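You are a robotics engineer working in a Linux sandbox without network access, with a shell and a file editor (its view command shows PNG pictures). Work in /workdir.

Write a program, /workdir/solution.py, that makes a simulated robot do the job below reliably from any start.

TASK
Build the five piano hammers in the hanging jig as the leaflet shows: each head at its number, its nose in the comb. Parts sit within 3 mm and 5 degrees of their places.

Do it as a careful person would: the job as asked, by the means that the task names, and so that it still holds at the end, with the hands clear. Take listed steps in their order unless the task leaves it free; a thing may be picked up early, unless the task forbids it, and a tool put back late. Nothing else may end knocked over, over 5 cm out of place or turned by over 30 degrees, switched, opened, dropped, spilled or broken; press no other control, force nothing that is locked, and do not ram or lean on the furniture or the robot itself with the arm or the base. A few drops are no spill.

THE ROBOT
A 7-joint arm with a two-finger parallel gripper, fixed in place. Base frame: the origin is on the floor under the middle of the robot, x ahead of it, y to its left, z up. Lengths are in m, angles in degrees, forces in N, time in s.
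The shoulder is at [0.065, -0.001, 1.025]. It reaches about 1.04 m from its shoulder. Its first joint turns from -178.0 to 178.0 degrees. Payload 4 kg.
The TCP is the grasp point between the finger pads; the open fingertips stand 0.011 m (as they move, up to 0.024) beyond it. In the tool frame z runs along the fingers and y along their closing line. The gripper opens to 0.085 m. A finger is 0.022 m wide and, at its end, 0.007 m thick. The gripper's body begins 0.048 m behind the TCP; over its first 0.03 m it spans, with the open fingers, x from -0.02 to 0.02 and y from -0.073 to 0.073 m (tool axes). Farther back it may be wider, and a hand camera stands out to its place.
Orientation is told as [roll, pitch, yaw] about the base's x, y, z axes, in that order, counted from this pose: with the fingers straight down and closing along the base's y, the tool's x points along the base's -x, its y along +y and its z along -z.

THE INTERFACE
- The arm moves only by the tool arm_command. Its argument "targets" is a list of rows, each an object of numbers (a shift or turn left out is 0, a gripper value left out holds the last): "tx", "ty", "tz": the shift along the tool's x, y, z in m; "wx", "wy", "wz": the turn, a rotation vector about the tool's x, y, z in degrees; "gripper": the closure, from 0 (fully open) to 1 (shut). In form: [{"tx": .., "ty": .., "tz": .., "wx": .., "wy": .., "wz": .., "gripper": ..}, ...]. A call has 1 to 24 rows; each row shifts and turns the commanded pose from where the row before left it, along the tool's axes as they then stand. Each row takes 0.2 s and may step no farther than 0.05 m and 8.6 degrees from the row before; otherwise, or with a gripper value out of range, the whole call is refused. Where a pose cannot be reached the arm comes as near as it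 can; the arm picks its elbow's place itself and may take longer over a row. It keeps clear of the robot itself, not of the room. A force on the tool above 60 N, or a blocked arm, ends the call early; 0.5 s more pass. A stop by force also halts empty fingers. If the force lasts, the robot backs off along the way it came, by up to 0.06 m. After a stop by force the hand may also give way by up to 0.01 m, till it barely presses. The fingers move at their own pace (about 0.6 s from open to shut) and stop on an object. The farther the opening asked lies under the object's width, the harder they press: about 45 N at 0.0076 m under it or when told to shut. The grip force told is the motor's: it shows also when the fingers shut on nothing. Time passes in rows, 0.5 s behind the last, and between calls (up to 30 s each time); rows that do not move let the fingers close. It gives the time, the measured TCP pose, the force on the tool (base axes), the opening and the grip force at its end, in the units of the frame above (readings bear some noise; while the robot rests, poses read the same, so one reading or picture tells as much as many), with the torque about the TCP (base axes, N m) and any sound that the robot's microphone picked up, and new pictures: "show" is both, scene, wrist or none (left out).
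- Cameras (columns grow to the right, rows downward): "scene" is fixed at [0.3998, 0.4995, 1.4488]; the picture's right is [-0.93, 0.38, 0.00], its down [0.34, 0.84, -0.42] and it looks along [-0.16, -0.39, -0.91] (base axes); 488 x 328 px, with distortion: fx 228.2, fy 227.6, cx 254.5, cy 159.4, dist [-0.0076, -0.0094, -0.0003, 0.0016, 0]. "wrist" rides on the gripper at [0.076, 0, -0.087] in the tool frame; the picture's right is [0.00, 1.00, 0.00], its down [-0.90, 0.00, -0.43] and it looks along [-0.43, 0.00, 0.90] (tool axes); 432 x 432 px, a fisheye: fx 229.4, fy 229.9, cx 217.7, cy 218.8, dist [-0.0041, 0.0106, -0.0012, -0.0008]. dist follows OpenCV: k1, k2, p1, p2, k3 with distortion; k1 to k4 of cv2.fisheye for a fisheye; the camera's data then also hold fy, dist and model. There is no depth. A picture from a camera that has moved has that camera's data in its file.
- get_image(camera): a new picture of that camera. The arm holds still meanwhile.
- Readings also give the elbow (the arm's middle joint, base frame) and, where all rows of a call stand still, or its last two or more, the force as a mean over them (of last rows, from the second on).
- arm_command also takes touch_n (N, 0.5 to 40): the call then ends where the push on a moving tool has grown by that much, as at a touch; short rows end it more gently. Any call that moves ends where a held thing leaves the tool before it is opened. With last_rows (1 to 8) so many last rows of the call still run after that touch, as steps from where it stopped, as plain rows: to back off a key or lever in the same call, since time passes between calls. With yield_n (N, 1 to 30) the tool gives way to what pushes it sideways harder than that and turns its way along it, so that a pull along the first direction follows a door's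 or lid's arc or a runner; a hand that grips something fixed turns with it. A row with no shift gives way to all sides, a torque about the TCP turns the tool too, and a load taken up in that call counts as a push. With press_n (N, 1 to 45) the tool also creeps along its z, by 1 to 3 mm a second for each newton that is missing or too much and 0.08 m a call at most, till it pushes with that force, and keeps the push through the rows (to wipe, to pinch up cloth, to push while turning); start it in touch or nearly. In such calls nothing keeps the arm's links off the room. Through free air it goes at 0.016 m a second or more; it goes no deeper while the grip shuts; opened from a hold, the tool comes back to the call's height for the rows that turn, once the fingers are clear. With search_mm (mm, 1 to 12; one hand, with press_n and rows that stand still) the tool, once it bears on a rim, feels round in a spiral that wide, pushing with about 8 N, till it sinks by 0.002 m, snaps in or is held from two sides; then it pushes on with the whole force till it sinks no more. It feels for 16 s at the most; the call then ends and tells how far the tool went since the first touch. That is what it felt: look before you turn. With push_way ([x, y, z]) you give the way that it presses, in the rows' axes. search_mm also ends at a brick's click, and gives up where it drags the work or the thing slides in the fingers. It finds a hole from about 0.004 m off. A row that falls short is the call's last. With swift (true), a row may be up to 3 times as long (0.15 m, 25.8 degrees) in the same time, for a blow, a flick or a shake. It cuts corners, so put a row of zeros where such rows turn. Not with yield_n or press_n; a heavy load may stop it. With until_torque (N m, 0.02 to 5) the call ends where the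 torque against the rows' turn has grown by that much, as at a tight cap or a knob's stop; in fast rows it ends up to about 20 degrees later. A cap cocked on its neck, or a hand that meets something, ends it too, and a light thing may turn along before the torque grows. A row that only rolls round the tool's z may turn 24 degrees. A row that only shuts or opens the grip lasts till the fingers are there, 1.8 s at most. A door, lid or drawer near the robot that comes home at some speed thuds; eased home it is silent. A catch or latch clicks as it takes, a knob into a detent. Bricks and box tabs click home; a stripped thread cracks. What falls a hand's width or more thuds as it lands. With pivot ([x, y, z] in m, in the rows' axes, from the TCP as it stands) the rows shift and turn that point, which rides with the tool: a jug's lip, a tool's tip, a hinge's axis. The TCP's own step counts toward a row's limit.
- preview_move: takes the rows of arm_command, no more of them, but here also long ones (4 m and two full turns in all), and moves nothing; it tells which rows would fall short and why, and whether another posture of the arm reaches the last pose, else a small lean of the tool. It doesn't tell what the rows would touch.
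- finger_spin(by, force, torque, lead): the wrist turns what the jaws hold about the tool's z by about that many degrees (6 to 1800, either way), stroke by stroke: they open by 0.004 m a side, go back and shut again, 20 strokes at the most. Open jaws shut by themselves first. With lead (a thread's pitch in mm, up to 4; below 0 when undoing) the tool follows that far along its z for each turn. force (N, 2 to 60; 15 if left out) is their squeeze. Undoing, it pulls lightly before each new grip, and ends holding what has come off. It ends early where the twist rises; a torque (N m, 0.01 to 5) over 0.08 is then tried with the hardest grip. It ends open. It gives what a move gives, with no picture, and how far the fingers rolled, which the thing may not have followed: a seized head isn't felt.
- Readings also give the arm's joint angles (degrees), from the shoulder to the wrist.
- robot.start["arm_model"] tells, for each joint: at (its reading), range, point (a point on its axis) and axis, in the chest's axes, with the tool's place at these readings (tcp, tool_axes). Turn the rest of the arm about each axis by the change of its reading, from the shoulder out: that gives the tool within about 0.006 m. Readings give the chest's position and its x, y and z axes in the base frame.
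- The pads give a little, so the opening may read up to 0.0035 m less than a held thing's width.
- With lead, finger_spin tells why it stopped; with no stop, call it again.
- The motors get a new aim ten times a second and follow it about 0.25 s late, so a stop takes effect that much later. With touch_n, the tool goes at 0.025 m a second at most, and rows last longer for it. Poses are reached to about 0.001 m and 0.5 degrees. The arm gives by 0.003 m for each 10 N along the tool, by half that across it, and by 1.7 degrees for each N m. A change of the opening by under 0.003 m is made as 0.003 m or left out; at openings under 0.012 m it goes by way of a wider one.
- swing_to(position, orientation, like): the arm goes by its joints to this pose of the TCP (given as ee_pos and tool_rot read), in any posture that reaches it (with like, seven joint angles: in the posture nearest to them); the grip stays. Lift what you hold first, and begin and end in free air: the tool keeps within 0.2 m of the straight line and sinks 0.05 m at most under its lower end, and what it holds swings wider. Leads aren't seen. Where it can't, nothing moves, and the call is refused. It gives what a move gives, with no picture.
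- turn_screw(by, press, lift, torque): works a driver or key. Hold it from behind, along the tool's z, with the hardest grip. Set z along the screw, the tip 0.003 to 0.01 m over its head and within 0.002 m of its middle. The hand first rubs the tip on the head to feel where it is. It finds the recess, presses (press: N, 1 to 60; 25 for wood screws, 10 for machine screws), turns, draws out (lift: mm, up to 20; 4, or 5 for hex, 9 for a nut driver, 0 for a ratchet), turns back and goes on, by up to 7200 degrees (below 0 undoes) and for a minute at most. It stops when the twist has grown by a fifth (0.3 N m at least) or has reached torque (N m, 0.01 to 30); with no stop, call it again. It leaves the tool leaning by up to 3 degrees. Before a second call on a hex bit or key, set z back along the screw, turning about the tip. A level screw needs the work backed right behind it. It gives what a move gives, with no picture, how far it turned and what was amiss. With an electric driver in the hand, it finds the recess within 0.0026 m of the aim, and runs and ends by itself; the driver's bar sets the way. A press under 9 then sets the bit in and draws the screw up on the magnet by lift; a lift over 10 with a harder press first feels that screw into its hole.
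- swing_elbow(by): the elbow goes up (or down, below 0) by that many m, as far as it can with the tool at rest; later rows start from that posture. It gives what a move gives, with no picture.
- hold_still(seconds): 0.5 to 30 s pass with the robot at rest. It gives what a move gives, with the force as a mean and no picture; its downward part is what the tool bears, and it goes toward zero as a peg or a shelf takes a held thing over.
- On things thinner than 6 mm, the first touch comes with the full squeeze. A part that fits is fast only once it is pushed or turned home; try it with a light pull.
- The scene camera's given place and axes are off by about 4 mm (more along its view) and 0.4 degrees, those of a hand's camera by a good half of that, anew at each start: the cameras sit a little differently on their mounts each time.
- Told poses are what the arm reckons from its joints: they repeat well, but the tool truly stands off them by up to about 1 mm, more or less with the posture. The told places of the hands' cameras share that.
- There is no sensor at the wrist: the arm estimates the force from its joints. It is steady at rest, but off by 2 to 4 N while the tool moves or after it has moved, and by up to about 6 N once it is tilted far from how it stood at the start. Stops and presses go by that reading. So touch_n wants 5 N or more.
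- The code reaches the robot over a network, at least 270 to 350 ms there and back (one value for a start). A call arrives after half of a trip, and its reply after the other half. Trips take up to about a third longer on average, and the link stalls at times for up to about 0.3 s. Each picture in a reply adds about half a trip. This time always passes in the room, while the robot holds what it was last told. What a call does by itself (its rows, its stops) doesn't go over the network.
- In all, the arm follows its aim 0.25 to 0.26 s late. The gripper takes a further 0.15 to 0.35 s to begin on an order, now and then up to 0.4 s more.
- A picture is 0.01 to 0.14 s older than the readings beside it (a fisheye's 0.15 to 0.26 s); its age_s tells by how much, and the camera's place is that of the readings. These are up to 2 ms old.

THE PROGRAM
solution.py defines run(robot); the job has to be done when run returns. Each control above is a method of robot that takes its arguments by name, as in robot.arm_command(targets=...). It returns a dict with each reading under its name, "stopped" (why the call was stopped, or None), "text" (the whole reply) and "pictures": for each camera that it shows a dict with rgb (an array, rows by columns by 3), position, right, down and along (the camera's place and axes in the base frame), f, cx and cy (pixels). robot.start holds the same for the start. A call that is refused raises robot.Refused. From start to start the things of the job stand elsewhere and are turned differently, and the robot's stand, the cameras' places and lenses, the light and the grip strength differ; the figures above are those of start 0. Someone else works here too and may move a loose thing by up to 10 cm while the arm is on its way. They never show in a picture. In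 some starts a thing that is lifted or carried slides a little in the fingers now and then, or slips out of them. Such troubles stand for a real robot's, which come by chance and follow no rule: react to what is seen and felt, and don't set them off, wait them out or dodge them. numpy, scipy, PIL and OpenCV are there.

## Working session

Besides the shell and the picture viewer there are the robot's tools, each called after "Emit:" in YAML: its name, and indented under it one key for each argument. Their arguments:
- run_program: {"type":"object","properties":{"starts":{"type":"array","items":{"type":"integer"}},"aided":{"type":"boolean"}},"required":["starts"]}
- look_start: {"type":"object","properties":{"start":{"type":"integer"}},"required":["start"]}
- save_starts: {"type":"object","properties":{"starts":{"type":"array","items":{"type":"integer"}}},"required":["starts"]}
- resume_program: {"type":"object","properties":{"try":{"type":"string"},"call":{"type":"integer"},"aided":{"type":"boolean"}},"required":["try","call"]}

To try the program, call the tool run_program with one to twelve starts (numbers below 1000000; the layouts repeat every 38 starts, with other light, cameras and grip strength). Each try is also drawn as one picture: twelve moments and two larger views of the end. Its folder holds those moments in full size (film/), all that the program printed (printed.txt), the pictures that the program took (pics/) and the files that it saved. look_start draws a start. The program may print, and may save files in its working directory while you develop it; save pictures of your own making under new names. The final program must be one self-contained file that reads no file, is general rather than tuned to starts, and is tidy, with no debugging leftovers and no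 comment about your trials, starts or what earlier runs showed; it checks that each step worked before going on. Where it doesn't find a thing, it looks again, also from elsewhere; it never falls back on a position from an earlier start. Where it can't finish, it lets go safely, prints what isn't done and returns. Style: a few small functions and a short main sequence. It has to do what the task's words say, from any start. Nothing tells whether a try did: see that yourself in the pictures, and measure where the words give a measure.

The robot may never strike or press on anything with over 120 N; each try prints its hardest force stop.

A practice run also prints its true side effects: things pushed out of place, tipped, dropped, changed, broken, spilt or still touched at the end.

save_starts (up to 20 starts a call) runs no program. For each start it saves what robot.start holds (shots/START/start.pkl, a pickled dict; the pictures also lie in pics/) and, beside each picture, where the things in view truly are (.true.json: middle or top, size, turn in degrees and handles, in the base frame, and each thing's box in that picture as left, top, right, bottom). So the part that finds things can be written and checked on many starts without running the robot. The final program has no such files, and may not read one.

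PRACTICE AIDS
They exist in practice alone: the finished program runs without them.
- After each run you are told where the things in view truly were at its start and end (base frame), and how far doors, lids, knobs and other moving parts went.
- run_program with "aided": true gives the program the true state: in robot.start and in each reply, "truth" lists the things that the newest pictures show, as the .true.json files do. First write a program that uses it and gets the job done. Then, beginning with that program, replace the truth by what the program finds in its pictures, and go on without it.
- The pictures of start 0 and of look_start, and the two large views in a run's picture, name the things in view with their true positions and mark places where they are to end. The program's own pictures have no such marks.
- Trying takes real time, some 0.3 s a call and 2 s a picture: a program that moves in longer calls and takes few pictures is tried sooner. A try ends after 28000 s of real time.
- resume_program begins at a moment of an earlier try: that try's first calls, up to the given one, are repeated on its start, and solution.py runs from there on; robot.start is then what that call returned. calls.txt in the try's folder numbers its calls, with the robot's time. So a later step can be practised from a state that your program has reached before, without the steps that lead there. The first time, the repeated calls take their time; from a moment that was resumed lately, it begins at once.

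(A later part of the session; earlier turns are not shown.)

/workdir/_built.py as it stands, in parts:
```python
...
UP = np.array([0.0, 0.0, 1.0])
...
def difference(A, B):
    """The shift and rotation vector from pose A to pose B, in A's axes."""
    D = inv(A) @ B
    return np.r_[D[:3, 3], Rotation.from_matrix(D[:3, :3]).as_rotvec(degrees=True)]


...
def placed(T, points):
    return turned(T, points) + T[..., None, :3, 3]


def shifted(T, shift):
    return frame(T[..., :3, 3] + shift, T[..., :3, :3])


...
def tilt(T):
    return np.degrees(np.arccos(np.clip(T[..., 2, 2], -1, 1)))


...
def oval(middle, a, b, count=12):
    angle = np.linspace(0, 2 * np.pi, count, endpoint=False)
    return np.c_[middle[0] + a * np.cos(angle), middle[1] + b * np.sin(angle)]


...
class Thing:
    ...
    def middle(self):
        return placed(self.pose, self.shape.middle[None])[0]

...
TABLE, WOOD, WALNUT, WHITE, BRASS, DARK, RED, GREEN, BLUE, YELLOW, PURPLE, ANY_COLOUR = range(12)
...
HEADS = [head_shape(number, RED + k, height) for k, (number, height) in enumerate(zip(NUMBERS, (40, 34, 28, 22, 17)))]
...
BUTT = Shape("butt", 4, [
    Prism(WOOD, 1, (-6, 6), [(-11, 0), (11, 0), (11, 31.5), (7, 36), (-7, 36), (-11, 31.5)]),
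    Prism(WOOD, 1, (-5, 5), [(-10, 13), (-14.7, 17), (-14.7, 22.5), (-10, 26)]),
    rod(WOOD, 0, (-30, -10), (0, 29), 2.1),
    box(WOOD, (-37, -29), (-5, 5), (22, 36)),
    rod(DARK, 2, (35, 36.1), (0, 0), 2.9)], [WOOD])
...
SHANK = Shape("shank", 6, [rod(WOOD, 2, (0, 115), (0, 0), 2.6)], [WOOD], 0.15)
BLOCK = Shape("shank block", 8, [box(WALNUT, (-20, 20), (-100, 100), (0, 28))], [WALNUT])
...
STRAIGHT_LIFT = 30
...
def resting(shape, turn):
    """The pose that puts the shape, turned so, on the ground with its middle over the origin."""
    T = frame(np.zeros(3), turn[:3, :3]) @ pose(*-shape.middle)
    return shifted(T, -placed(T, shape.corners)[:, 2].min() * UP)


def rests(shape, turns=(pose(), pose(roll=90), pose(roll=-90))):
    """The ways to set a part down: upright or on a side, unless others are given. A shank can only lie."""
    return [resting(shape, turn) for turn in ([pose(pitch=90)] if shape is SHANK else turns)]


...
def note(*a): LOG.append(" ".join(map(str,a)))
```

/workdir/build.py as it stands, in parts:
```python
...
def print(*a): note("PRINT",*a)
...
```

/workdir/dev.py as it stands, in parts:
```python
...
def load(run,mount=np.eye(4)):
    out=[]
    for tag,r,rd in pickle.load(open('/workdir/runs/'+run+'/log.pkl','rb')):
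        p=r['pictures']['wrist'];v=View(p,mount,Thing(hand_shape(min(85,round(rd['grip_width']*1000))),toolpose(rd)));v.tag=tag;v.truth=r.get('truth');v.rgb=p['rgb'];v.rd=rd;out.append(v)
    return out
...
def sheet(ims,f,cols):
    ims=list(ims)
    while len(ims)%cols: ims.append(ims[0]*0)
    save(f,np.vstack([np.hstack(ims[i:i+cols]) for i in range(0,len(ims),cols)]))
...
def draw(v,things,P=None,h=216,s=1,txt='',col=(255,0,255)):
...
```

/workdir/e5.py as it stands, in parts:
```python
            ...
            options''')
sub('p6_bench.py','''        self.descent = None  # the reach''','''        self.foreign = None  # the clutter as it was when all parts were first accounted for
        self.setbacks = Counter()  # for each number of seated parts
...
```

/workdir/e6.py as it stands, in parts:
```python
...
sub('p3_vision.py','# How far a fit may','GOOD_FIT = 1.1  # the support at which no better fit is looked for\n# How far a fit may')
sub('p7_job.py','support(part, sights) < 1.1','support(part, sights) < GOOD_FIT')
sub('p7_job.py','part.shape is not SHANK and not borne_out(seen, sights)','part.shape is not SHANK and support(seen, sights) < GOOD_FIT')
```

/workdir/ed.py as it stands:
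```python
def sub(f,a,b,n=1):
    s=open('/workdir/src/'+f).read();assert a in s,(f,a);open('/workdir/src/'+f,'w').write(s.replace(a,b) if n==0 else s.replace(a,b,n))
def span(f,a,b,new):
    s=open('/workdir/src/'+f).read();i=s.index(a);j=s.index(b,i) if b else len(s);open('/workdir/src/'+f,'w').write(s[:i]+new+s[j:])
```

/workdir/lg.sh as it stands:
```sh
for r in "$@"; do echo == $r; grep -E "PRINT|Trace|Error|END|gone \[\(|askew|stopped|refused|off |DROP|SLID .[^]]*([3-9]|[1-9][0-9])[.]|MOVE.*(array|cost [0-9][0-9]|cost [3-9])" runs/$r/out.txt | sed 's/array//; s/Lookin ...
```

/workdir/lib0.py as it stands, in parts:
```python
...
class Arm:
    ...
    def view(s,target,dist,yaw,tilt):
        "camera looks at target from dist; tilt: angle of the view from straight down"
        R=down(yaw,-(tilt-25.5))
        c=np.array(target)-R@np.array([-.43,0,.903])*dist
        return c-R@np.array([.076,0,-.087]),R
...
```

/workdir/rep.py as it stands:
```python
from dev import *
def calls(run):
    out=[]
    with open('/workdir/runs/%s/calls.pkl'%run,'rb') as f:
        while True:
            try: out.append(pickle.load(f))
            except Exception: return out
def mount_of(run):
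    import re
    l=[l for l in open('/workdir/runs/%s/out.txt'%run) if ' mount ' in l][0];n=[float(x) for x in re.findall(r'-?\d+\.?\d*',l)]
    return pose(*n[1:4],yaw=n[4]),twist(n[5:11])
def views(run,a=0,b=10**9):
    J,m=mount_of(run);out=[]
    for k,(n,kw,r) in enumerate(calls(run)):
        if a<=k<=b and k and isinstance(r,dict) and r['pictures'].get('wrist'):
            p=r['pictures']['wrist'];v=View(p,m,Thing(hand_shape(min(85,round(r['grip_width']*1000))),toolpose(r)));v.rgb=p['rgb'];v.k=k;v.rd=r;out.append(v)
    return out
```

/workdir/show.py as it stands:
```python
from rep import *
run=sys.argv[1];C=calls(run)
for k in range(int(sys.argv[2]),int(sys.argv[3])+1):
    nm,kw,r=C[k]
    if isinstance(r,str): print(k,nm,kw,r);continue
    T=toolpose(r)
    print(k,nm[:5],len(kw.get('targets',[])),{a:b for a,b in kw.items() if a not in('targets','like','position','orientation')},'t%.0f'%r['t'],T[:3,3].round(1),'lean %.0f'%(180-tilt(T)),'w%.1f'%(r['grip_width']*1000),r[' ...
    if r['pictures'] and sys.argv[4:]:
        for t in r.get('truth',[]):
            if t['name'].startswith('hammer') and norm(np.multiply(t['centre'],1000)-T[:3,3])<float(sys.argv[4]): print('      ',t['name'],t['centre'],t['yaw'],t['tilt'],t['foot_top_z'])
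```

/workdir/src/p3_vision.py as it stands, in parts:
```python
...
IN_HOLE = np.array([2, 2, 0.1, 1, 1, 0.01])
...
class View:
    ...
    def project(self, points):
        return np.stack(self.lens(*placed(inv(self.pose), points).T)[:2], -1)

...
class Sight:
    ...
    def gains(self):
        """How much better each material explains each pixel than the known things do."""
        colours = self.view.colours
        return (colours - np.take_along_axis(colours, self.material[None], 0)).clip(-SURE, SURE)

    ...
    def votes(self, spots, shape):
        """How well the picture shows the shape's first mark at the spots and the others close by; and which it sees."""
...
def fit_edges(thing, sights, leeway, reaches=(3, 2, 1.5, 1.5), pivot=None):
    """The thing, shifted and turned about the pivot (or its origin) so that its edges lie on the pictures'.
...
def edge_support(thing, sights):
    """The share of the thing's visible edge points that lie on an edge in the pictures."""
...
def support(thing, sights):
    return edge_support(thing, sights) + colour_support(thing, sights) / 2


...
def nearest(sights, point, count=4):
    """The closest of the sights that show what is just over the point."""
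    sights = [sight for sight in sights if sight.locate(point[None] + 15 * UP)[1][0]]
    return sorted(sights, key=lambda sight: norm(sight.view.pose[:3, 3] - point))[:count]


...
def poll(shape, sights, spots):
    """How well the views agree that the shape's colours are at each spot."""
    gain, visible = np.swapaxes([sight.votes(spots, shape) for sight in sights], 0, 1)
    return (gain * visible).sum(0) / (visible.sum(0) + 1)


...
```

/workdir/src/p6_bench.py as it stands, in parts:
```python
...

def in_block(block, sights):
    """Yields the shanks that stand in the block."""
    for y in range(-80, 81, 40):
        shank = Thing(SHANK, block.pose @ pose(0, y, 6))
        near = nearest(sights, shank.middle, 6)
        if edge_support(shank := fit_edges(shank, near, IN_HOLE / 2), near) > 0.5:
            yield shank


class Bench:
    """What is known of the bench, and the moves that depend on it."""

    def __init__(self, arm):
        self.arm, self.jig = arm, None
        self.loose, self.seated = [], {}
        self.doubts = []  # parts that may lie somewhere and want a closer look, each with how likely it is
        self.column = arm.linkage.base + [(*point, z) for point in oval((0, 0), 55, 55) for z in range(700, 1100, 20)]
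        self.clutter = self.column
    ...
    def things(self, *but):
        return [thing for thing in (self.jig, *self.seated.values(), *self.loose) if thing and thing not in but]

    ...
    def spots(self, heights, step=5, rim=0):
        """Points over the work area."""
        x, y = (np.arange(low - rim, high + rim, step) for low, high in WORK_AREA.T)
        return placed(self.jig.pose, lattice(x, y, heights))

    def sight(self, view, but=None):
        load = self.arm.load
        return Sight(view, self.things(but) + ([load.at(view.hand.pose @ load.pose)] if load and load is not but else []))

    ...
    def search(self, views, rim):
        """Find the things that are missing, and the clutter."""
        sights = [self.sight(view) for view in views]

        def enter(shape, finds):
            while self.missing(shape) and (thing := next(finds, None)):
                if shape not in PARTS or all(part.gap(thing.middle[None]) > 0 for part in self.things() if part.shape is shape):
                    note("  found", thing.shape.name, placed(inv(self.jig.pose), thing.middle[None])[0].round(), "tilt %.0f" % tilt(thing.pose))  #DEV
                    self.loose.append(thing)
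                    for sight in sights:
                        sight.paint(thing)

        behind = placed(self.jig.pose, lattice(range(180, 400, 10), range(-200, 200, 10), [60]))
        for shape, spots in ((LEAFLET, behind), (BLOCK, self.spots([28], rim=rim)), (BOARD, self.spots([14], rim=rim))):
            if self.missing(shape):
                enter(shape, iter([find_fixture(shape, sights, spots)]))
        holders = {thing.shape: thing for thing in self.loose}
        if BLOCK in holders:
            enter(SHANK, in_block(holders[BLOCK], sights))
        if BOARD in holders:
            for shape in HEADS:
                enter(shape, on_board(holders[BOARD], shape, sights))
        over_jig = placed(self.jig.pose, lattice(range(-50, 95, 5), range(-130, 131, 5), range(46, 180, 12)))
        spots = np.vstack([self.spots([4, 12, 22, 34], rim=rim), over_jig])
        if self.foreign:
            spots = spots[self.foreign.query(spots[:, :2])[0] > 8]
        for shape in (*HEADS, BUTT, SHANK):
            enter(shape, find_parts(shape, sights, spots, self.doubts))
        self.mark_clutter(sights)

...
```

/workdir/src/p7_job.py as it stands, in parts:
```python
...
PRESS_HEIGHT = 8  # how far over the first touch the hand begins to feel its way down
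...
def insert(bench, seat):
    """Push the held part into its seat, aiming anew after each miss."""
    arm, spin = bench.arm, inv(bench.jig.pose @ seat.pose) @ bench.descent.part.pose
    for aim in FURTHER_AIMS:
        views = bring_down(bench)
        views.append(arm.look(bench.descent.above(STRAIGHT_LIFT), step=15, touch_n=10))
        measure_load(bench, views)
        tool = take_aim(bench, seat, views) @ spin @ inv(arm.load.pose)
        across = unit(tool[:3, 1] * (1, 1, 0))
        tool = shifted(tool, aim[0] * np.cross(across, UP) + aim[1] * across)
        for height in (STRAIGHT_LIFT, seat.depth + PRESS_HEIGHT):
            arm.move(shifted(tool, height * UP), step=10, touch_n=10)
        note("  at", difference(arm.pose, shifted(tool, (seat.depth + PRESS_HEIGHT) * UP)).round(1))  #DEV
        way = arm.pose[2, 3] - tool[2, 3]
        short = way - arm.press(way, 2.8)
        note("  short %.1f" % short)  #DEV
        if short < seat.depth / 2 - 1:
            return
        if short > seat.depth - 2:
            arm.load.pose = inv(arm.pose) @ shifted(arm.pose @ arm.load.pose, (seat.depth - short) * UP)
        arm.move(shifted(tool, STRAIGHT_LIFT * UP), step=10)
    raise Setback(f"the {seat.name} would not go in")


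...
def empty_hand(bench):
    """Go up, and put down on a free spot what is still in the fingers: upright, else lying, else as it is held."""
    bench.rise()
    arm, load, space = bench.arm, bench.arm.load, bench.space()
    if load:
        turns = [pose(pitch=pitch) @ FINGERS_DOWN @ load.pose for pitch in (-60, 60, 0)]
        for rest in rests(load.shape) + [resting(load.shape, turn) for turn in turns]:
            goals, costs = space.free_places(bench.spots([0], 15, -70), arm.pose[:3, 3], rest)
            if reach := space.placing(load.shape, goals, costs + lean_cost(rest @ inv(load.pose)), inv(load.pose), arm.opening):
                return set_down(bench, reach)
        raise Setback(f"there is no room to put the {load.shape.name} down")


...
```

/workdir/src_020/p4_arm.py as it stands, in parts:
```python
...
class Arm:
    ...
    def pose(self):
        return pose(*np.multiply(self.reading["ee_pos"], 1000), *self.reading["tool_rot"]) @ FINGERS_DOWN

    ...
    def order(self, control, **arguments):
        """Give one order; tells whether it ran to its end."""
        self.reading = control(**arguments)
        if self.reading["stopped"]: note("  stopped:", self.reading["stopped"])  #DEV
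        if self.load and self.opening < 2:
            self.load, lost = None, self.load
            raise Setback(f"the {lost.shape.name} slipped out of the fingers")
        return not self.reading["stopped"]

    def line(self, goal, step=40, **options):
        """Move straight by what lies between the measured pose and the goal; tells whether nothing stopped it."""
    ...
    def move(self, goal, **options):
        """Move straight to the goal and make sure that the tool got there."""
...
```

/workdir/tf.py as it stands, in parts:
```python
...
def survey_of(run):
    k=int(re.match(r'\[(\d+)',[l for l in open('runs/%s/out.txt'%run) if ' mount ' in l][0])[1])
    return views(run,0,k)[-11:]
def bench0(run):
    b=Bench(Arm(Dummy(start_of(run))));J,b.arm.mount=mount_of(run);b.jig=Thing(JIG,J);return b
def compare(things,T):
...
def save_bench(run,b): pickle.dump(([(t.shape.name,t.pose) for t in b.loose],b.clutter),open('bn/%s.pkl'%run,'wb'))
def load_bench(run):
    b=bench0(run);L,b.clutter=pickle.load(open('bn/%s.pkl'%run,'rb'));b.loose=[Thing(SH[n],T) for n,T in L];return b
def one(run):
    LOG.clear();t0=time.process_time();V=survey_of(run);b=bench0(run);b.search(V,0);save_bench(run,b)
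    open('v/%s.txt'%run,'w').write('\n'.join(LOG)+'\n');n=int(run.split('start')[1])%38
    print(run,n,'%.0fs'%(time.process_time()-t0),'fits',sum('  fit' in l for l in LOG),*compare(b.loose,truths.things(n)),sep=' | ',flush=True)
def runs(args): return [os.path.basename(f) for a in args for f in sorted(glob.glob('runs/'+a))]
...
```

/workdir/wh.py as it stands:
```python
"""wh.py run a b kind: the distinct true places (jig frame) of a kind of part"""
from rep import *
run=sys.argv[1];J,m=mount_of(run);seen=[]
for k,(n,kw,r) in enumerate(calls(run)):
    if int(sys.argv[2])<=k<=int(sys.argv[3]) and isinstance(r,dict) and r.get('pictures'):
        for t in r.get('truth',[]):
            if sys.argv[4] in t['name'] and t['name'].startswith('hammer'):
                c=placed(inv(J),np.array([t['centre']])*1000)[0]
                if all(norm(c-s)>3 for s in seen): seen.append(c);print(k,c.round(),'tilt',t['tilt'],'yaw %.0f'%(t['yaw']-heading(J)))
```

```bash
cd /workdir && sed -i 's/|SLID|/|SLID .[^]]*([3-9]|[1-9][0-9])[.]|/' lg.sh && bash lg.sh $(ls runs | grep ^021)
```

```text
== 021_start163
[78] MOVE head 1 to (([-155.,  100.,    5.]), 'tilt 90') t 198.7 w 14.4 cost 5.5 26.1 lean 23 5
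[563] MOVE head 1 to (([-140.,  145.,   20.]), 'tilt 0') t 1139.0 w 77.2 cost 13.8 24.3 lean 41 50
[844] PRINT All five hammers stand in the jig.
[844] END cpu 153
== 021_start166
[73] MOVE head 22 to (([ 175., -110.,   17.]), 'tilt 0') t 206.5 w 10.6 cost 2.2 12.2 lean 7 5
[113] MOVE head 1 to (([175.,  55.,   6.]), 'tilt 90') t 291.4 w 77.2 cost 5.8 28.1 lean 20 5
[281] MOVE butt to (([-140.,  100.,   18.]), 'tilt 0') t 651.3 w 12 cost 0.2 9.6 lean 5 5
[588] MOVE head 1 to (([175.,  -5.,  20.]), 'tilt 0') t 1255.9 w 77.2 cost 10.4 21.4 lean 45 45
[782]   stopped: the held thing left the tool; the commanded pose is now the measured one
[782] PRINT  the head 66 slipped out of the fingers.
[809] MOVE head 66 to (([ 175., -140.,    5.]), 'tilt 90') t 1715.3 w 14.4 cost 3.8 24.1 lean 0 0
[845] MOVE head 66 to (([ 190., -140.,   15.]), 'tilt 0') t 1790.3 w 77.2 cost 14.1 25.2 lean 55 35
[865]   load SLID [ 0.9  0.2 -0.5 -0.1 -9.2  0.1] 0.78
[907]   load SLID [-0.5 -0.2  0.9  0.  -4.2 -0.4] 0.79
[998] PRINT All five hammers stand in the jig.
[998] END cpu 213
== 021_start167
[120] MOVE butt to butt 44 t 320.1 w 12 cost 7.1 7.3 lean 10 10
[165] MOVE butt to (([175.,  10.,  18.]), 'tilt 0') t 407.5 w 12 cost 0.1 9.2 lean 0 0
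[211]   stopped: the held thing left the tool; the commanded pose is now the measured one
[211] PRINT  the butt slipped out of the fingers.
[236] MOVE butt to (([-140.,  -80.,   18.]), 'tilt 0') t 596.6 w 48 cost 1.1 10.6 lean 0 0
[249]   stopped: stopped in row 2: the held thing left the tool; the commanded pose is now the measured one
[249] PRINT  the hand was stopped (stopped in row 2: the held thing left the tool; the commanded pose is now the measured one).
[249] PRINT  there is no room to put the butt down.
[249] PRINT Not done: butt 66, butt 88, shank 1, shank 22, shank 44, shank 66, shank 88, head 1, head 22, head 44, head 66, head 88
[249] END cpu 119
== 021_start195
[75] MOVE head 1 to (([ 175., -200.,   20.]), 'tilt 0') t 218.7 w 10.6 cost 0.4 9.4 lean 10 5
[196] MOVE butt to (([130., 250.,  18.]), 'tilt 0') t 466.2 w 12 cost 0.1 9.2 lean 0 0
[276] MOVE butt to (([130., 250.,  18.]), 'tilt 0') t 643.9 w 48 cost 1.1 10.7 lean 0 0
[622] MOVE head 22 to (([ 175., -260.,   17.]), 'tilt 0') t 1357.2 w 77.2 cost 13.4 24.9 lean 60 35
[632] PRINT  there is no room to take the head 22.
[661] MOVE head 22 to (([ 175., -185.,    6.]), 'tilt 90') t 1490.9 w 33.6 cost 5.1 25.2 lean 9 10
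[701] MOVE head 22 to (([ 175., -185.,   17.]), 'tilt 0') t 1587.2 w 77.2 cost 10.8 20.8 lean 55 35
[933] PRINT All five hammers stand in the jig.
[933] END cpu 213
== 021_start199
[101] MOVE head 1 to (([-155., -230.,    5.]), 'tilt 90') t 303.9 w 14.4 cost 5.6 27.4 lean 23 5
[276] MOVE butt to (([-140.,  -95.,   18.]), 'tilt 0') t 672.5 w 12 cost 0.1 9.8 lean 0 0
[415]   stopped: stopped in row 5: the held thing left the tool; the commanded pose is now the measured one
[415] PRINT  the shank slipped out of the fingers.
[471]   swing refused [ 96.  15.   0. 125.   0.  40.  39.] [61.2, 41.0, -1.4, 78.0, 1.0, 60.9, -17.8]
[478]   swing refused [ 96.  15.   0. 125.   0.  40. 129.] [72.6, 17.8, -29.6, 124.2, 13.7, 41.0, 23.6]
[485]   swing refused [ 97.  15.   1. 125.  -0.  40.  39.] [54.8, 24.0, -53.6, 123.9, 27.7, 44.6, 98.4]
[490]   swing refused [ 97.  15.   1. 125.  -1.  40. -51.] [71.7, 17.8, -30.2, 124.5, 13.4, 40.7, 23.9]
[495]   swing refused [  98.   15.    2.  125.   -1.   40. -141.] [88.1, 15.4, -9.9, 125.1, 4.0, 39.6, -56.1]
[502]   swing refused [ 96.  15.   0. 125.   0.  40. -51.] [88.9, 15.5, -9.0, 124.7, 3.7, 40.0, -145.4]
[601]   load SLID [ 0.1  0.4 -7.9 -0.1 -0.5  0. ] 0.74
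[605]   load SLID [ 0.6  0.3 -8.6 -0.   1.   0. ] 0.80
[694] PRINT  no part for shank 88 is within reach.
[791] MOVE head 1 to (([-140., -155.,   20.]), 'tilt 0') t 1880.1 w 77.2 cost 12.7 23.5 lean 46 45
[893]   load SLID [ 1.1  0.5  0.8 -0.1 -8.7  0.2] 0.68
[1083] PRINT All five hammers stand in the jig.
[1083] END cpu 343
```

```bash
cd /workdir && export OMP_NUM_THREADS=1 OPENBLAS_NUM_THREADS=1 && python show.py 021_start167 244 249 | cut -c1-200; awk -F'[][]' '$2>=410 && $2<=791' runs/021_start199/out.txt | grep -E "fit shank|found|MOVE|PRINT|gone|inspect|carried|short|load" | cut -c1-150 | head -90; python wh.py 021_start199 410 791 shank | awk '$1>=415 && $1<520'
```

```text
244 arm_c 4 {'touch_n': 10} t631 [337.3  71.7 811. ] lean 0 w63.2 [-0.4, 0.6, -0.4] [  15   23    1  134   -1   22 -105] 
245 arm_c 4 {'touch_n': 10} t633 [339.2  71.2 784.9] lean 0 w63.2 [0.1, 0.7, 0.6] [  15   28    1  135   -2   16 -104] 
246 arm_c 2 {'touch_n': 10} t634 [338.5  71.1 780.1] lean 0 w63.2 [0.3, -0.3, -0.1] [  15   29    1  136   -2   15 -104] 
247 arm_c 3 {} t636 [338.7  71.2 780.3] lean 0 w47.6 [0.2, -0.1, 0.0] [  15   29    1  136   -2   15 -104] 
248 arm_c 5 {} t638 [338.3  70.6 810.3] lean 0 w47.6 [1.5, -0.8, -0.4] [  14   24   -1  134    1   22 -107] 
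249 arm_c 2 {} t640 [338.7  72.2 835.7] lean 0 w21.5 [0.0, 1.5, -0.9] [  13   19   -1  132    0   28 -106] stopped in row 2: the held thi
[410]   inspect [-0.5 -1.2  0.  -0.7  0.3 -0. ] low 6.0 edges 0.74
[415] PRINT Looking again, because the shank slipped out of the fingers.
[442]   gone []
[442]    fit shank [668. -66. 743.] tilt 90 colour 0.44 edges 0.57 views 3
[442]    fit shank [317. 488. 743.] tilt 90 colour 0.41 edges 0.56 views 5
[442]    fit shank [ 73. 375. 743.] tilt 90 colour 0.29 edges 0.62 views 3
[442]    fit shank [487. 400. 754.] tilt 92 colour 0.01 edges 0.45 views 3
[442]    fit shank [504. 352. 743.] tilt 90 colour 0.00 edges 0.00 views 0
[442]    fit shank [668. -66. 743.] tilt 90 colour 0.44 edges 0.59 views 3
[442]    fit shank [477. 414. 743.] tilt 90 colour 0.00 edges 0.00 views 0
[442]    fit shank [507. 327. 901.] tilt 75 colour 0.04 edges 0.33 views 1
[442]    fit shank [520. 331. 895.] tilt 113 colour 0.01 edges 0.50 views 2
[442]    fit shank [482. 399. 743.] tilt 90 colour 0.36 edges 0.37 views 5
[442]    fit shank [502. 381. 743.] tilt 90 colour 0.33 edges 0.26 views 5
[442]    fit shank [ 96. 391. 746.] tilt 91 colour 0.10 edges 0.59 views 4
[469]    fit shank [701. -64. 751.] tilt 87 colour 0.08 edges 0.44 views 5
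[469]    fit shank [684. -51. 743.] tilt 90 colour 0.19 edges 0.24 views 5
[469]    fit shank [  8. 313. 743.] tilt 90 colour 0.63 edges 0.55 views 3
[469]    fit shank [  8. 313. 743.] tilt 90 colour 0.63 edges 0.53 views 3
[469]    fit shank [ 24. 309. 764.] tilt 122 colour 0.58 edges 0.58 views 3
[469]    fit shank [671. -61. 743.] tilt 90 colour 0.29 edges 0.30 views 5
[469]    fit shank [713. -29. 743.] tilt 90 colour 0.05 edges 0.38 views 5
[469]    fit shank [712. -29. 743.] tilt 90 colour 0.07 edges 0.42 views 5
[469]    fit shank [ 70. 377. 739.] tilt 91 colour 0.37 edges 0.58 views 4
[469]    fit shank [667. -64. 743.] tilt 90 colour 0.26 edges 0.36 views 5
[469]    fit shank [701. -64. 751.] tilt 93 colour 0.07 edges 0.44 views 5
[469]    fit shank [ 52. 327. 773.] tilt 44 colour 0.63 edges 0.56 views 3
[521]    fit shank [694. -71. 751.] tilt 94 colour 0.03 edges 0.42 views 5
[521]    fit shank [701. -64. 751.] tilt 86 colour 0.06 edges 0.43 views 5
[521]    fit shank [692. -72. 751.] tilt 86 colour 0.03 edges 0.41 views 5
[521]    fit shank [712. -29. 743.] tilt 90 colour 0.07 edges 0.42 views 5
[521]    fit shank [707. -28. 753.] tilt 90 colour 0.03 edges 0.46 views 5
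[521]    fit shank [667. -64. 743.] tilt 90 colour 0.26 edges 0.36 views 5
[521]    fit shank [696. -68. 748.] tilt 88 colour 0.14 edges 0.35 views 5
[521]    fit shank [667. -64. 743.] tilt 90 colour 0.26 edges 0.36 views 5
[521]    fit shank [667. -64. 743.] tilt 90 colour 0.26 edges 0.36 views 5
[521]    fit shank [ 700. -115.  746.] tilt 83 colour 0.25 edges 0.50 views 5
[521]    fit shank [713. -29. 743.] tilt 90 colour 0.07 edges 0.43 views 5
[521]    fit shank [667. -64. 743.] tilt 90 colour 0.26 edges 0.35 views 5
[521] MOVE shank to shank 22 t 1283.7 w 5.7 cost 0.0 0.3 lean 0 0
[530]   inspect [-0.8  0.7  0.   0.6  0.3  0. ] low 6.0 edges 0.68
[537]   carried at 165 60
[542]   load SLID [ 0.5  0.5  0.3 -0.2  1.1  0. ] 0.75
[543]   load SLID [ 0.6  0.3 -0.7  0.2 -0.2  0. ] 0.78
[552]   short 14.0
[557]   load SLID [ 0.2  0.2 -0.9  0.  -0.3  0. ] 0.82
[558]   load SLID [ 0.5  0.1 -0.7  0.1 -0.2  0. ] 0.84
[575]   short -1.5
[581] MOVE shank to shank 44 t 1414.5 w 5.7 cost 0.0 0.4 lean 0 0
[589]   inspect [ 0.2  0.2  0.  -0.2  0.1  0. ] low 6.0 edges 0.69
[596]   carried at 55 60
[601]   load SLID [ 0.1  0.4 -7.9 -0.1 -0.5  0. ] 0.74
[605]   load SLID [ 0.6  0.3 -8.6 -0.   1.   0. ] 0.80
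[609]   load SLID [ 0.5  0.2 -0.6  0.1 -0.1  0. ] 0.78
[610]   load SLID [ 0.5  0.1 -0.7  0.1 -0.1 -0. ] 0.79
[620]   short 11.7
[625]   load SLID [ 0.5 -0.1 -0.6  0.1 -0.5  0. ] 0.79
[626]   load SLID [ 0.5 -0.  -0.5  0.  -0.2  0. ] 0.78
[644]   short -3.3
[650] MOVE shank to shank 66 t 1531.5 w 5.7 cost 0.0 0.5 lean 0 0
[658]   inspect [-0.1  0.7  0.   0.1  0.4  0. ] low 6.0 edges 0.70
[665]   carried at 55 60
[670]   load  [ 0.2  0.6  0.1 -0.3  0.8  0. ] 0.71
[671]   load  [0.1 0.3 0.  0.2 0.1 0. ] 0.78
[688]   short 0.1
[694] PRINT Looking again, because no part for shank 88 is within reach.
[721]   gone []
[746]   found shank [ -1. 233.  64.] tilt 2
[746] MOVE shank to shank 88 t 1785.6 w 5.7 cost 0.0 0.4 lean 2 0
[755]   inspect [-0.5  1.7 -0.   1.5  0.2 -0. ] low 5.9 edges 0.77
[763]   carried at 187 0
[768]   load  [ 0.8  0.1  0.6 -0.2  0.8 -0. ] 0.73
[769]   load  [-0.  -0.1  0.1 -0.1  0.  -0. ] 0.73
[785]   short 0.5
[791] MOVE head 1 to (array([-140., -155.,   20.]), 'tilt 0') t 1880.1 w 77.2 cost 12.7 23.5 lean 46 45
419 [-83. 238.  63.] tilt 0 yaw -93
419 [-44. 235.  63.] tilt 0 yaw -93
419 [ -1. 234.  64.] tilt 3 yaw -86
419 [-1. 85. 95.] tilt 0 yaw -157
419 [ 77. 228.  63.] tilt 0 yaw -93
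```

```bash
cd /workdir && for r in $(ls runs | grep -E "^02[01]"); do echo -n "$r: "; grep -E "MOVE.* to (butt|shank|head)|short" runs/$r/out.txt | awk '/MOVE/{printf " %s", substr($3,1,1)} /short/{printf "%s,",$3}' ; echo; done; awk -F'[][]' '$2>=537 && $2<=645' runs/021_start199/out.txt | grep -v "press" | cut -c1-150 | grep -v still
```

```text
020_start154:  b0.8, b1.0, b0.9, b0.3, b0.6, s0.3, s-2.8, s-1.4, s-1.0, s-1.8, h0.6, h-0.3, h0.3, h1.1, h0.6,
020_start155:  b1.0, b0.7, b0.7, b1.1, b0.4, s14.7,14.2,13.8,0.1, s0.7, s-0.1, s0.2, s0.4, h0.9, h-0.0, h0.4, h1.2, h-0.3,
020_start157:  b1.3, b b1.6, b1.9, b0.8, b1.2, s0.5, s10.5,-3.1, s0.5, s0.0, s0.1, h-0.5,
020_start161:  b11.7,0.7, b0.6, b-0.6, b-0.1, b-0.3, s-1.2, s-0.9, s-2.0, s-1.1, s-1.1,
020_start182:  b-0.2, b1.1, b0.6, b b-0.1, b0.5, s-0.2, s13.9,0.2, s0.1, s-0.3, s-1.1, h0.1, h-0.2, h1.0, h0.5, h0.1,
020_start189:  b0.3, b0.7, b0.8, b-0.9, b-1.6, s-0.5, s-0.1, s-0.9, s-0.0, s-0.2, h-0.7, h0.0, h0.6, h1.3, h1.1,
021_start163:  b0.8, b0.9, b0.8, b0.5, b-1.4, s13.3,13.6,13.9,0.1, s-0.0, s0.0, s-0.1, s-0.1, h-0.0, h-1.0, h0.7, h-0.3, h0.0,
021_start166:  b1.2, b1.3, b0.9, b0.6, b0.6, s-0.4, s0.5, s-0.1, s-0.7, s0.2, h9.0,0.4, h0.2, h0.6, h h0.6, h1.1,
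021_start167:  b-1.1, b0.7, b-1.2, b
021_start195:  b1.0, b1.1, b0.7, b1.0, b1.3, s0.6, s0.4, s0.1, s-0.2, s-0.3, h-0.1, h-0.0, h-0.1, h-0.4, h0.3,
021_start199:  b1.3, b0.7, b1.0, b0.7, b0.5, s0.1, s s14.0,-1.5, s11.7,-3.3, s0.1, s0.5, h0.1, h0.6, h0.4, h0.7, h0.0,
[537]   carried at 165 60
[542]   load SLID [ 0.5  0.5  0.3 -0.2  1.1  0. ] 0.75
[543]   load SLID [ 0.6  0.3 -0.7  0.2 -0.2  0. ] 0.78
[543]   jig [ 0.38  0.02 -0.39  0.    0.    0.02] 0.74
[543]   under [-0.11 -0.39  0.07  0.13  0.16 -0.49] mouth [-0.05 -0.44  0.07] 0.77
[545]   at [-0.   0.8  0.   0.2  0.2 -0. ]
[552]   short 14.0
[557]   load SLID [ 0.2  0.2 -0.9  0.  -0.3  0. ] 0.82
[558]   load SLID [ 0.5  0.1 -0.7  0.1 -0.2  0. ] 0.84
[558]   jig [ 0.35 -0.03 -0.58  0.    0.    0.02] 0.74
[558]   under [-0.02 -0.04 -0.03  0.01  0.08 -0.38] mouth [ 0.01 -0.05 -0.03] 0.81
[560]   at [-0.5 -0.1  0.4  0.  -0.  -0.1]
[575]   short -1.5
[581]   seated [-0.3 -0.7  0.1 -0.1  0.1  0. ] 0.80
[581] MOVE shank to shank 44 t 1414.5 w 5.7 cost 0.0 0.4 lean 0 0
[589]   inspect [ 0.2  0.2  0.  -0.2  0.1  0. ] low 6.0 edges 0.69
[592]   at [ 0.1 -0.2 -0.5  0.1  0.1 -0. ]
[593]   gripped 0.0056 force [1.8, -0.4, 0.9]
[596]   carried at 55 60
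[601]   load SLID [ 0.1  0.4 -7.9 -0.1 -0.5  0. ] 0.74
[605]   load SLID [ 0.6  0.3 -8.6 -0.   1.   0. ] 0.80
[609]   load SLID [ 0.5  0.2 -0.6  0.1 -0.1  0. ] 0.78
[610]   load SLID [ 0.5  0.1 -0.7  0.1 -0.1 -0. ] 0.79
[610]   jig [ 0.35  0.01 -0.36  0.    0.    0.02] 0.76
[610]   under [ 0.01 -0.18  0.    0.03  0.03 -0.31] mouth [ 0.02 -0.19  0.  ] 0.79
[612]   at [-1.   0.  -0.3 -0.  -0.  -0. ]
[620]   short 11.7
[625]   load SLID [ 0.5 -0.1 -0.6  0.1 -0.5  0. ] 0.79
[626]   load SLID [ 0.5 -0.  -0.5  0.  -0.2  0. ] 0.78
[626]   jig [ 0.25  0.16 -0.39  0.    0.    0.02] 0.76
[626]   under [ 0.03 -0.07  0.05 -0.08  0.02 -0.43] mouth [ 0.04 -0.04  0.05] 0.83
[628]   at [-0.1  0.2 -0.3  0.   0.   0.2]
[644]   short -3.3
```

```bash
cd /workdir && awk -F'[][]' '$2>=610 && $2<=640' runs/021_start199/out.txt | grep -E "press|at " | cut -c1-100; echo; n=$(grep -n "MOVE shank to shank 1 " runs/021_start163/out.txt | cut -d: -f1); tail -n +$n runs/021_start163/out.txt | grep -v still | head -62 | grep -vE "press (4|6|9|1[0-9]) " | cut -c1-110
```

```text
[612]   at [-1.   0.  -0.3 -0.  -0.  -0. ]
[613]    press 2 behind -0.2 [466.4 280.6] [1.1, 1.1, 1.7] 
[614]    press 4 behind -0.1 [466.2 280.2] [0.7, 0.4, 1.7] 
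[615]    press 6 behind -0.2 [466.2 280.3] [1.2, 0.8, 0.6] 
[616]    press 8 behind -0.3 [466.2 280.5] [0.5, 0.4, 0.7] 
[617]    press 10 behind 0.4 [466.4 280.3] [-0.2, 0.6, 0.2] 
[618]    press 12 behind 2.2 [466.7 280.4] [-0.3, 0.4, 3.2] 
[619]    press 13 behind 3.0 [467.2 280.7] [-0.7, 0.6, 5.0] 
[628]   at [-0.1  0.2 -0.3  0.   0.   0.2]
[629]    press 2 behind 0.1 [465.6 280.2] [-0.1, 2.0, 0.4] 
[630]    press 4 behind 0.2 [465.8 280. ] [-0.6, 1.5, 0.1] 
[631]    press 6 behind -0.2 [466.1 280.1] [-0.9, 1.2, 0.2] 
[632]    press 8 behind 0.0 [465.8 280.2] [-0.4, 0.4, -0.5] 
[633]    press 10 behind 0.2 [465.9 280.2] [0.6, 0.5, -0.2] 
[634]    press 12 behind 0.2 [465.8 280.2] [1.2, 0.0, 0.8] 
[635]    press 14 behind 0.0 [466.2 280.3] [1.7, 0.5, 0.2] 
[636]    press 16 behind 0.0 [466.2 280.3] [0.9, 0.2, 0.1] 
[637]    press 18 behind -0.2 [466.1 280.3] [0.8, 0.2, 0.7] 
[638]    press 20 behind -0.2 [466.1 280.4] [0.0, -0.3, 1.0] 
[639]    press 22 behind 0.0 [466.2 280.4] [0.8, 1.1, -0.2] 
[640]    press 24 behind 0.1 [466.  280.5] [0.5, 0.2, 0.6] 

[291] MOVE shank to shank 1 t 636.7 w 5.7 cost 0.0 0.3 lean 0 0
[301]   inspect [ 0.2 -0.1  0.  -0.1 -0.2 -0. ] low 6.0 edges 0.79
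[304]   at [-0.5  0.1  0.2  0.1  0.3  0.1]
[305]   gripped 0.0056 force [-2.1, 2.5, 1.8]
[310]   carried at 55 60
[315]   load  [ 0.4  0.4  0.3 -0.2 -0.2 -0. ] 0.64
[316]   load  [ 0.1  0.2  0.   0.1 -0.2 -0. ] 0.65
[316]   jig [ 0.36 -0.02  0.03 -0.    0.    0.07] 0.80
[316]   under [ 0.1   0.05 -0.02 -0.05  0.14 -0.02] mouth [ 0.15  0.06 -0.02] 0.85
[318]   at [ 0.3  0.2 -0.4  0.3 -0.  -0.3]
[319]    press 2 behind 0.3 [429.8 253.6] [-1.4, 2.7, 2.2] 
[322]    press 8 behind 0.5 [429.8 253.5] [-0.8, 1.7, 1.1] 
[326]   short 13.3
[331]   load  [-0.4  0.  -0.3  0.1 -0.2 -0. ] 0.68
[332]   load  [-0.   0.  -0.   0.  -0.1 -0. ] 0.70
[332]   jig [ 0.12 -0.23 -0.03 -0.   -0.    0.1 ] 0.81
[332]   under [-0.2   0.09 -0.03 -0.    0.13  0.14] mouth [-0.14  0.09 -0.03] 0.88
[334]   at [-0.1  0.2 -0.3 -0.3 -0.2  0.1]
[335]    press 2 behind -0.3 [429.1 253.3] [-1.6, 1.0, 1.5] 
[338]    press 8 behind 0.2 [429.3 253.3] [-0.1, 0.6, 2.4] 
[341]   short 13.6
[346]   load  [-0.2  0.  -0.2 -0.   0.3 -0. ] 0.64
[347]   load  [ 0. -0. -0.  0. -0.  0.] 0.67
[347]   jig [ 0.21 -0.21 -0.18 -0.    0.    0.07] 0.80
[347]   under [-0.16  0.11  0.11 -0.09  0.28 -0.12] mouth [-0.05  0.14  0.11] 0.87
[349]   at [0.3 0.4 0.8 0.  0.  0.3]
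[350]    press 2 behind -0.1 [431.7 253.3] [-1.3, 1.1, 1.9] 
[353]    press 8 behind -0.5 [431.8 253.1] [-1.0, 0.7, 1.8] 
[357]   short 13.9
[362]   load  [0.3 0.1 0.2 0.  0.  0. ] 0.64
[363]   load  [ 0.   0.  -0.   0.  -0.1  0. ] 0.68
[363]   jig [ 0.24 -0.29  0.02 -0.    0.    0.1 ] 0.80
[363]   under [-0.23  0.31 -0.13 -0.22  0.31  0.14] mouth [-0.11  0.4  -0.13] 0.82
[365]   at [-0.3 -0.2 -0.4  0.1  0.1  0.2]
[366]    press 2 behind 0.2 [427.6 254.3] [-0.8, 0.9, 1.1] 
[369]    press 8 behind -0.2 [427.8 254.1] [-1.4, 0.3, 0.6] 
[375]    press 20 behind -0.5 [428.3 253.6] [-0.9, 1.5, 3.4] 
[376]    press 22 behind 0.7 [427.9 253.8] [-1.5, 1.5, 5.5] 
[377]    press 24 behind 2.5 [427.9 254. ] [-2.0, 1.3, 9.6] 
[378]    press 25 behind 3.5 [428.1 254.2] [-2.1, 1.2, 9.8] 
[379]   short 0.1
```

```bash
cd /workdir && export OMP_NUM_THREADS=1 OPENBLAS_NUM_THREADS=1 && cat > e7.py <<'E'
from ed import *
sub('p4_arm.py','if self.load and self.opening < 2:','if self.load and (self.opening < 2 or "left the tool" in str(self.reading["stopped"])):')
span('p6_bench.py','def in_block(','class Bench','''def in_block(block, sights):
    """Yields the shanks that stand or lean in the block."""
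    for y in range(-80, 81, 40):
        leans = [Thing(SHANK, block.pose @ pose(0, y, 6, *lean)) for lean in [(0, 0), *oval((0, 0), 2.5, 2.5, 8)]]
        near = nearest(sights, leans[0].middle, 6)
        fits = [fit_edges(shank, near, IN_HOLE / 2) for shank in leans]
        if edge_support(shank := max(fits, key=lambda fit: support(fit, near)), near) > 0.5:
            yield shank


''')
sub('p6_bench.py','query(spots[:, :2])[0] > 8]','query(spots[:, :2])[0] > 15]')
sub('p7_job.py','''        for height in (STRAIGHT_LIFT, seat.depth + PRESS_HEIGHT):
            arm.move(shifted(tool, height * UP), step=10, touch_n=10)
''','''        for height in (STRAIGHT_LIFT, seat.depth + PRESS_HEIGHT + 2):
            arm.move(shifted(tool, height * UP), step=10, touch_n=10)
        off_x, off_y = ((tool - arm.pose) @ arm.load.pose)[:2, 3]
        arm.line(shifted(arm.pose, (off_x, off_y, -2)))
''')
sub('p7_job.py','''note("  at", difference(arm.pose, shifted(tool, (seat.depth + PRESS_HEIGHT) * UP)).round(1))''','''note("  at", np.round([off_x, off_y], 1), ((tool - arm.pose) @ arm.load.pose)[:2, 3].round(1))''')
sub('p7_job.py','''        for rest in rests(load.shape) + [resting(load.shape, turn) for turn in turns]:
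''','''        for width, rest in product((arm.opening, 70), rests(load.shape) + [resting(load.shape, turn) for turn in turns]):
''')
sub('p7_job.py','inv(load.pose), arm.opening):\n                return set_down','inv(load.pose), width):\n                return set_down')
E
python e7.py; cat > x8.py <<'E'
from tf import *
run='021_start199';one(run);b=load_bench(run);V=views(run,416,442);blk=[t for t in b.loose if t.shape is BLOCK][0]
b.loose=[t for t in b.loose if t.shape not in (SHANK,BUTT)];S=[b.sight(v) for v in V];t0=time.process_time()
for s in in_block(blk,S): print(placed(inv(b.jig.pose),s.middle[None]).round(1),'%.1f %.2f'%(tilt(s.pose),edge_support(s,nearest(S,s.middle,6))))
print(time.process_time()-t0)
for run in runs(['020*','021*']):
    b=bench0(run);V=survey_of(run);b.search(V,0);save_bench(run,b);print(run,[round(float(tilt(t.pose)),1) for t in b.loose if t.shape is SHANK],compare(b.loose,truths.things(int(run.split('start')[1])%38)),flush=True)
E
python x8.py
```

```text
021_start199 | 9 | 72s | fits | 24 | MISSED head [625. -34. 754.] tilt 11
[[-82.7 237.1  63.5]] 0.3 0.75
[[-42.7 234.8  63.5]] 0.2 0.78
[[  0.1 233.6  63.4]] 3.0 0.77
[[ 77.5 228.1  63.5]] 1.2 0.75
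3.4536712199999897
020_start154 [0.0, 0.4, 1.1, 0.1, 1.2] []
020_start155 [0.3, 0.3, 0.3, 1.0, 0.2] []
020_start157 [1.0, 0.2, 0.9, 0.3, 0.2] []
020_start161 [0.1, 0.1, 0.0, 1.1, 1.2] []
020_start182 [0.2, 0.3, 1.1, 0.3, 0.1] []
020_start189 [1.5, 1.0, 1.3, 0.4, 0.9] []
021_start163 [0.2, 0.3, 0.2, 0.3, 1.4] []
021_start166 [0.2, 0.3, 0.2, 0.2, 0.1] []
021_start167 [0.1, 0.2, 0.1, 0.2, 0.3] []
021_start195 [0.2, 0.2, 0.0, 0.1, 1.0] []
021_start199 [0.3, 0.8, 0.3, 0.4, 1.1] ['MISSED head [625. -34. 754.] tilt 11']
```

```bash
cd /workdir && export OMP_NUM_THREADS=1 OPENBLAS_NUM_THREADS=1 && grep "head 22" v/021_start199.txt; grep "head 22" runs/021_start199/out.txt | head -16; cat > e8.py <<'E'
from ed import *
span('p6_bench.py','def in_block(','class Bench','''def in_block(block, sights):
    """Yields the shanks that stand or lean in the block."""
    for y in range(-80, 81, 40):
        poses = [block.pose @ pose(0, y, 6, *lean) for lean in [(0, 0), *oval((0, 0), 2.5, 2.5, 8)]]
        near = nearest(sights, Thing(SHANK, poses[0]).middle, 6)
        fits = [fit_edges(Thing(SHANK, T), near, IN_HOLE / 2) for T in poses]
        shank = max(fits, key=lambda fit: edge_support(fit, near) + 0.1 * (fit is fits[0]))
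        if edge_support(shank, near) > 0.5:
            yield shank


''')
E
python e8.py; cat > x4.py <<'E'
from tf import *
run='021_start199';b=load_bench(run);V=survey_of(run);S=[b.sight(v) for v in V];shape=HEADS[1];P=np.array([625,-34,754.])
spots=b.spots([4,12,22,34]);m=norm(spots[:,:2]-P[:2],axis=1)<40
v=poll(shape,S,spots);i=np.where(m)[0][v[m].argmax()];print(spots[i],v[i],v.max(),spots[v.argmax()])
ims=[]
for s in S:
    g,vis=s.votes(spots[m],shape);print(s.view.k,g.max(),vis.mean(),s.votes(spots[[i]],shape))
    c=s.view.project(P[None])[0]
    if abs(c-216).max()<200 and vis.mean()>.5:
        im=draw(s.view,[],P,30,4,str(s.view.k));rgb=s.view.rgb
        s.view.rgb=np.uint8(np.stack([s.gains[WALNUT],s.gains[GREEN],s.gains[WHITE]],-1).astype(int)*2.8+127);ims+=[im,draw(s.view,[],P,30,4)]
sheet(ims,'a.png',6)
E
python x4.py
```

```text
   fit head 22 [626. -35. 755.] tilt 13 colour 0.14 edges 0.91 views 4
   fit head 22 [668. -42. 776.] tilt 27 colour 0.20 edges 0.59 views 4
   fit head 22 [213. 509. 749.] tilt 33 colour 0.09 edges 0.47 views 5
   fit head 22 [176. 481. 739.] tilt 30 colour 0.15 edges 0.58 views 5
   fit head 22 [296. 597. 743.] tilt 36 colour 0.16 edges 0.57 views 5
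   fit head 22 [146. 453. 736.] tilt 30 colour 0.12 edges 0.66 views 5
   fit head 22 [299. 596. 747.] tilt 37 colour 0.14 edges 0.47 views 5
   fit head 22 [209. 503. 752.] tilt 34 colour 0.08 edges 0.46 views 5
   fit head 22 [183. 457. 787.] tilt 26 colour 0.15 edges 0.48 views 5
   fit head 22 [271. 566. 746.] tilt 42 colour 0.04 edges 0.50 views 5
   fit head 22 [117. 422. 737.] tilt 27 colour 0.14 edges 0.67 views 5
   fit head 22 [301. 590. 755.] tilt 37 colour 0.09 edges 0.45 views 5
[31]    fit head 22 [627. -35. 755.] tilt 13 colour 0.14 edges 0.90 views 4
[31]    fit head 22 [627. -35. 754.] tilt 12 colour 0.13 edges 0.87 views 4
[31]    fit head 22 [179. 488. 734.] tilt 33 colour 0.20 edges 0.71 views 5
[31]    fit head 22 [300. 601. 743.] tilt 34 colour 0.17 edges 0.60 views 5
[31]    fit head 22 [143. 452. 733.] tilt 34 colour 0.13 edges 0.76 views 5
[31]    fit head 22 [290. 593. 741.] tilt 33 colour 0.16 edges 0.61 views 5
[31]    fit head 22 [200. 490. 762.] tilt 21 colour 0.18 edges 0.42 views 5
[31]    fit head 22 [272. 558. 755.] tilt 37 colour -0.02 edges 0.48 views 5
[31]    fit head 22 [157. 444. 768.] tilt 24 colour 0.18 edges 0.40 views 5
[31]    fit head 22 [119. 412. 751.] tilt 35 colour 0.07 edges 0.62 views 5
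[31]    fit head 22 [295. 585. 753.] tilt 37 colour 0.10 edges 0.47 views 5
[31]    fit head 22 [287. 594. 735.] tilt 34 colour 0.24 edges 0.67 views 5
[59]    fit head 22 [626. -35. 754.] tilt 12 colour 0.80 edges 0.77 views 5
[59]   found head 22 [-112. -337.   14.] tilt 12
[123]    still? head 22 3 0.75
[442]    still? head 22 4 0.88
[626.5  -39.33 774.  ] 0.12148148 0.12148148 [626.5  -39.33 774.  ]
8 0.0074074077 0.9985955056179775 (array([-0.2], dtype=float32), array([ True]))
10 0.67160493 1.0 (array([0.65], dtype=float32), array([ True]))
13 0.14814815 0.9985955056179775 (array([0.15], dtype=float32), array([ True]))
15 0.054320987 0.5168539325842697 (array([-0.03], dtype=float32), array([False]))
17 0.022222223 0.8469101123595506 (array([-0.03], dtype=float32), array([False]))
19 0.0074074077 0.30337078651685395 (array([-0.3], dtype=float32), array([False]))
21 0.08148149 0.9817415730337079 (array([0.], dtype=float32), array([ True]))
24 -0.3 0.0 (array([-0.3], dtype=float32), array([False]))
27 0.0 0.0 (array([-0.3], dtype=float32), array([False]))
29 0.0 0.0 (array([-0.3], dtype=float32), array([False]))
31 0.11358025 0.5028089887640449 (array([-0.08], dtype=float32), array([False]))
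```

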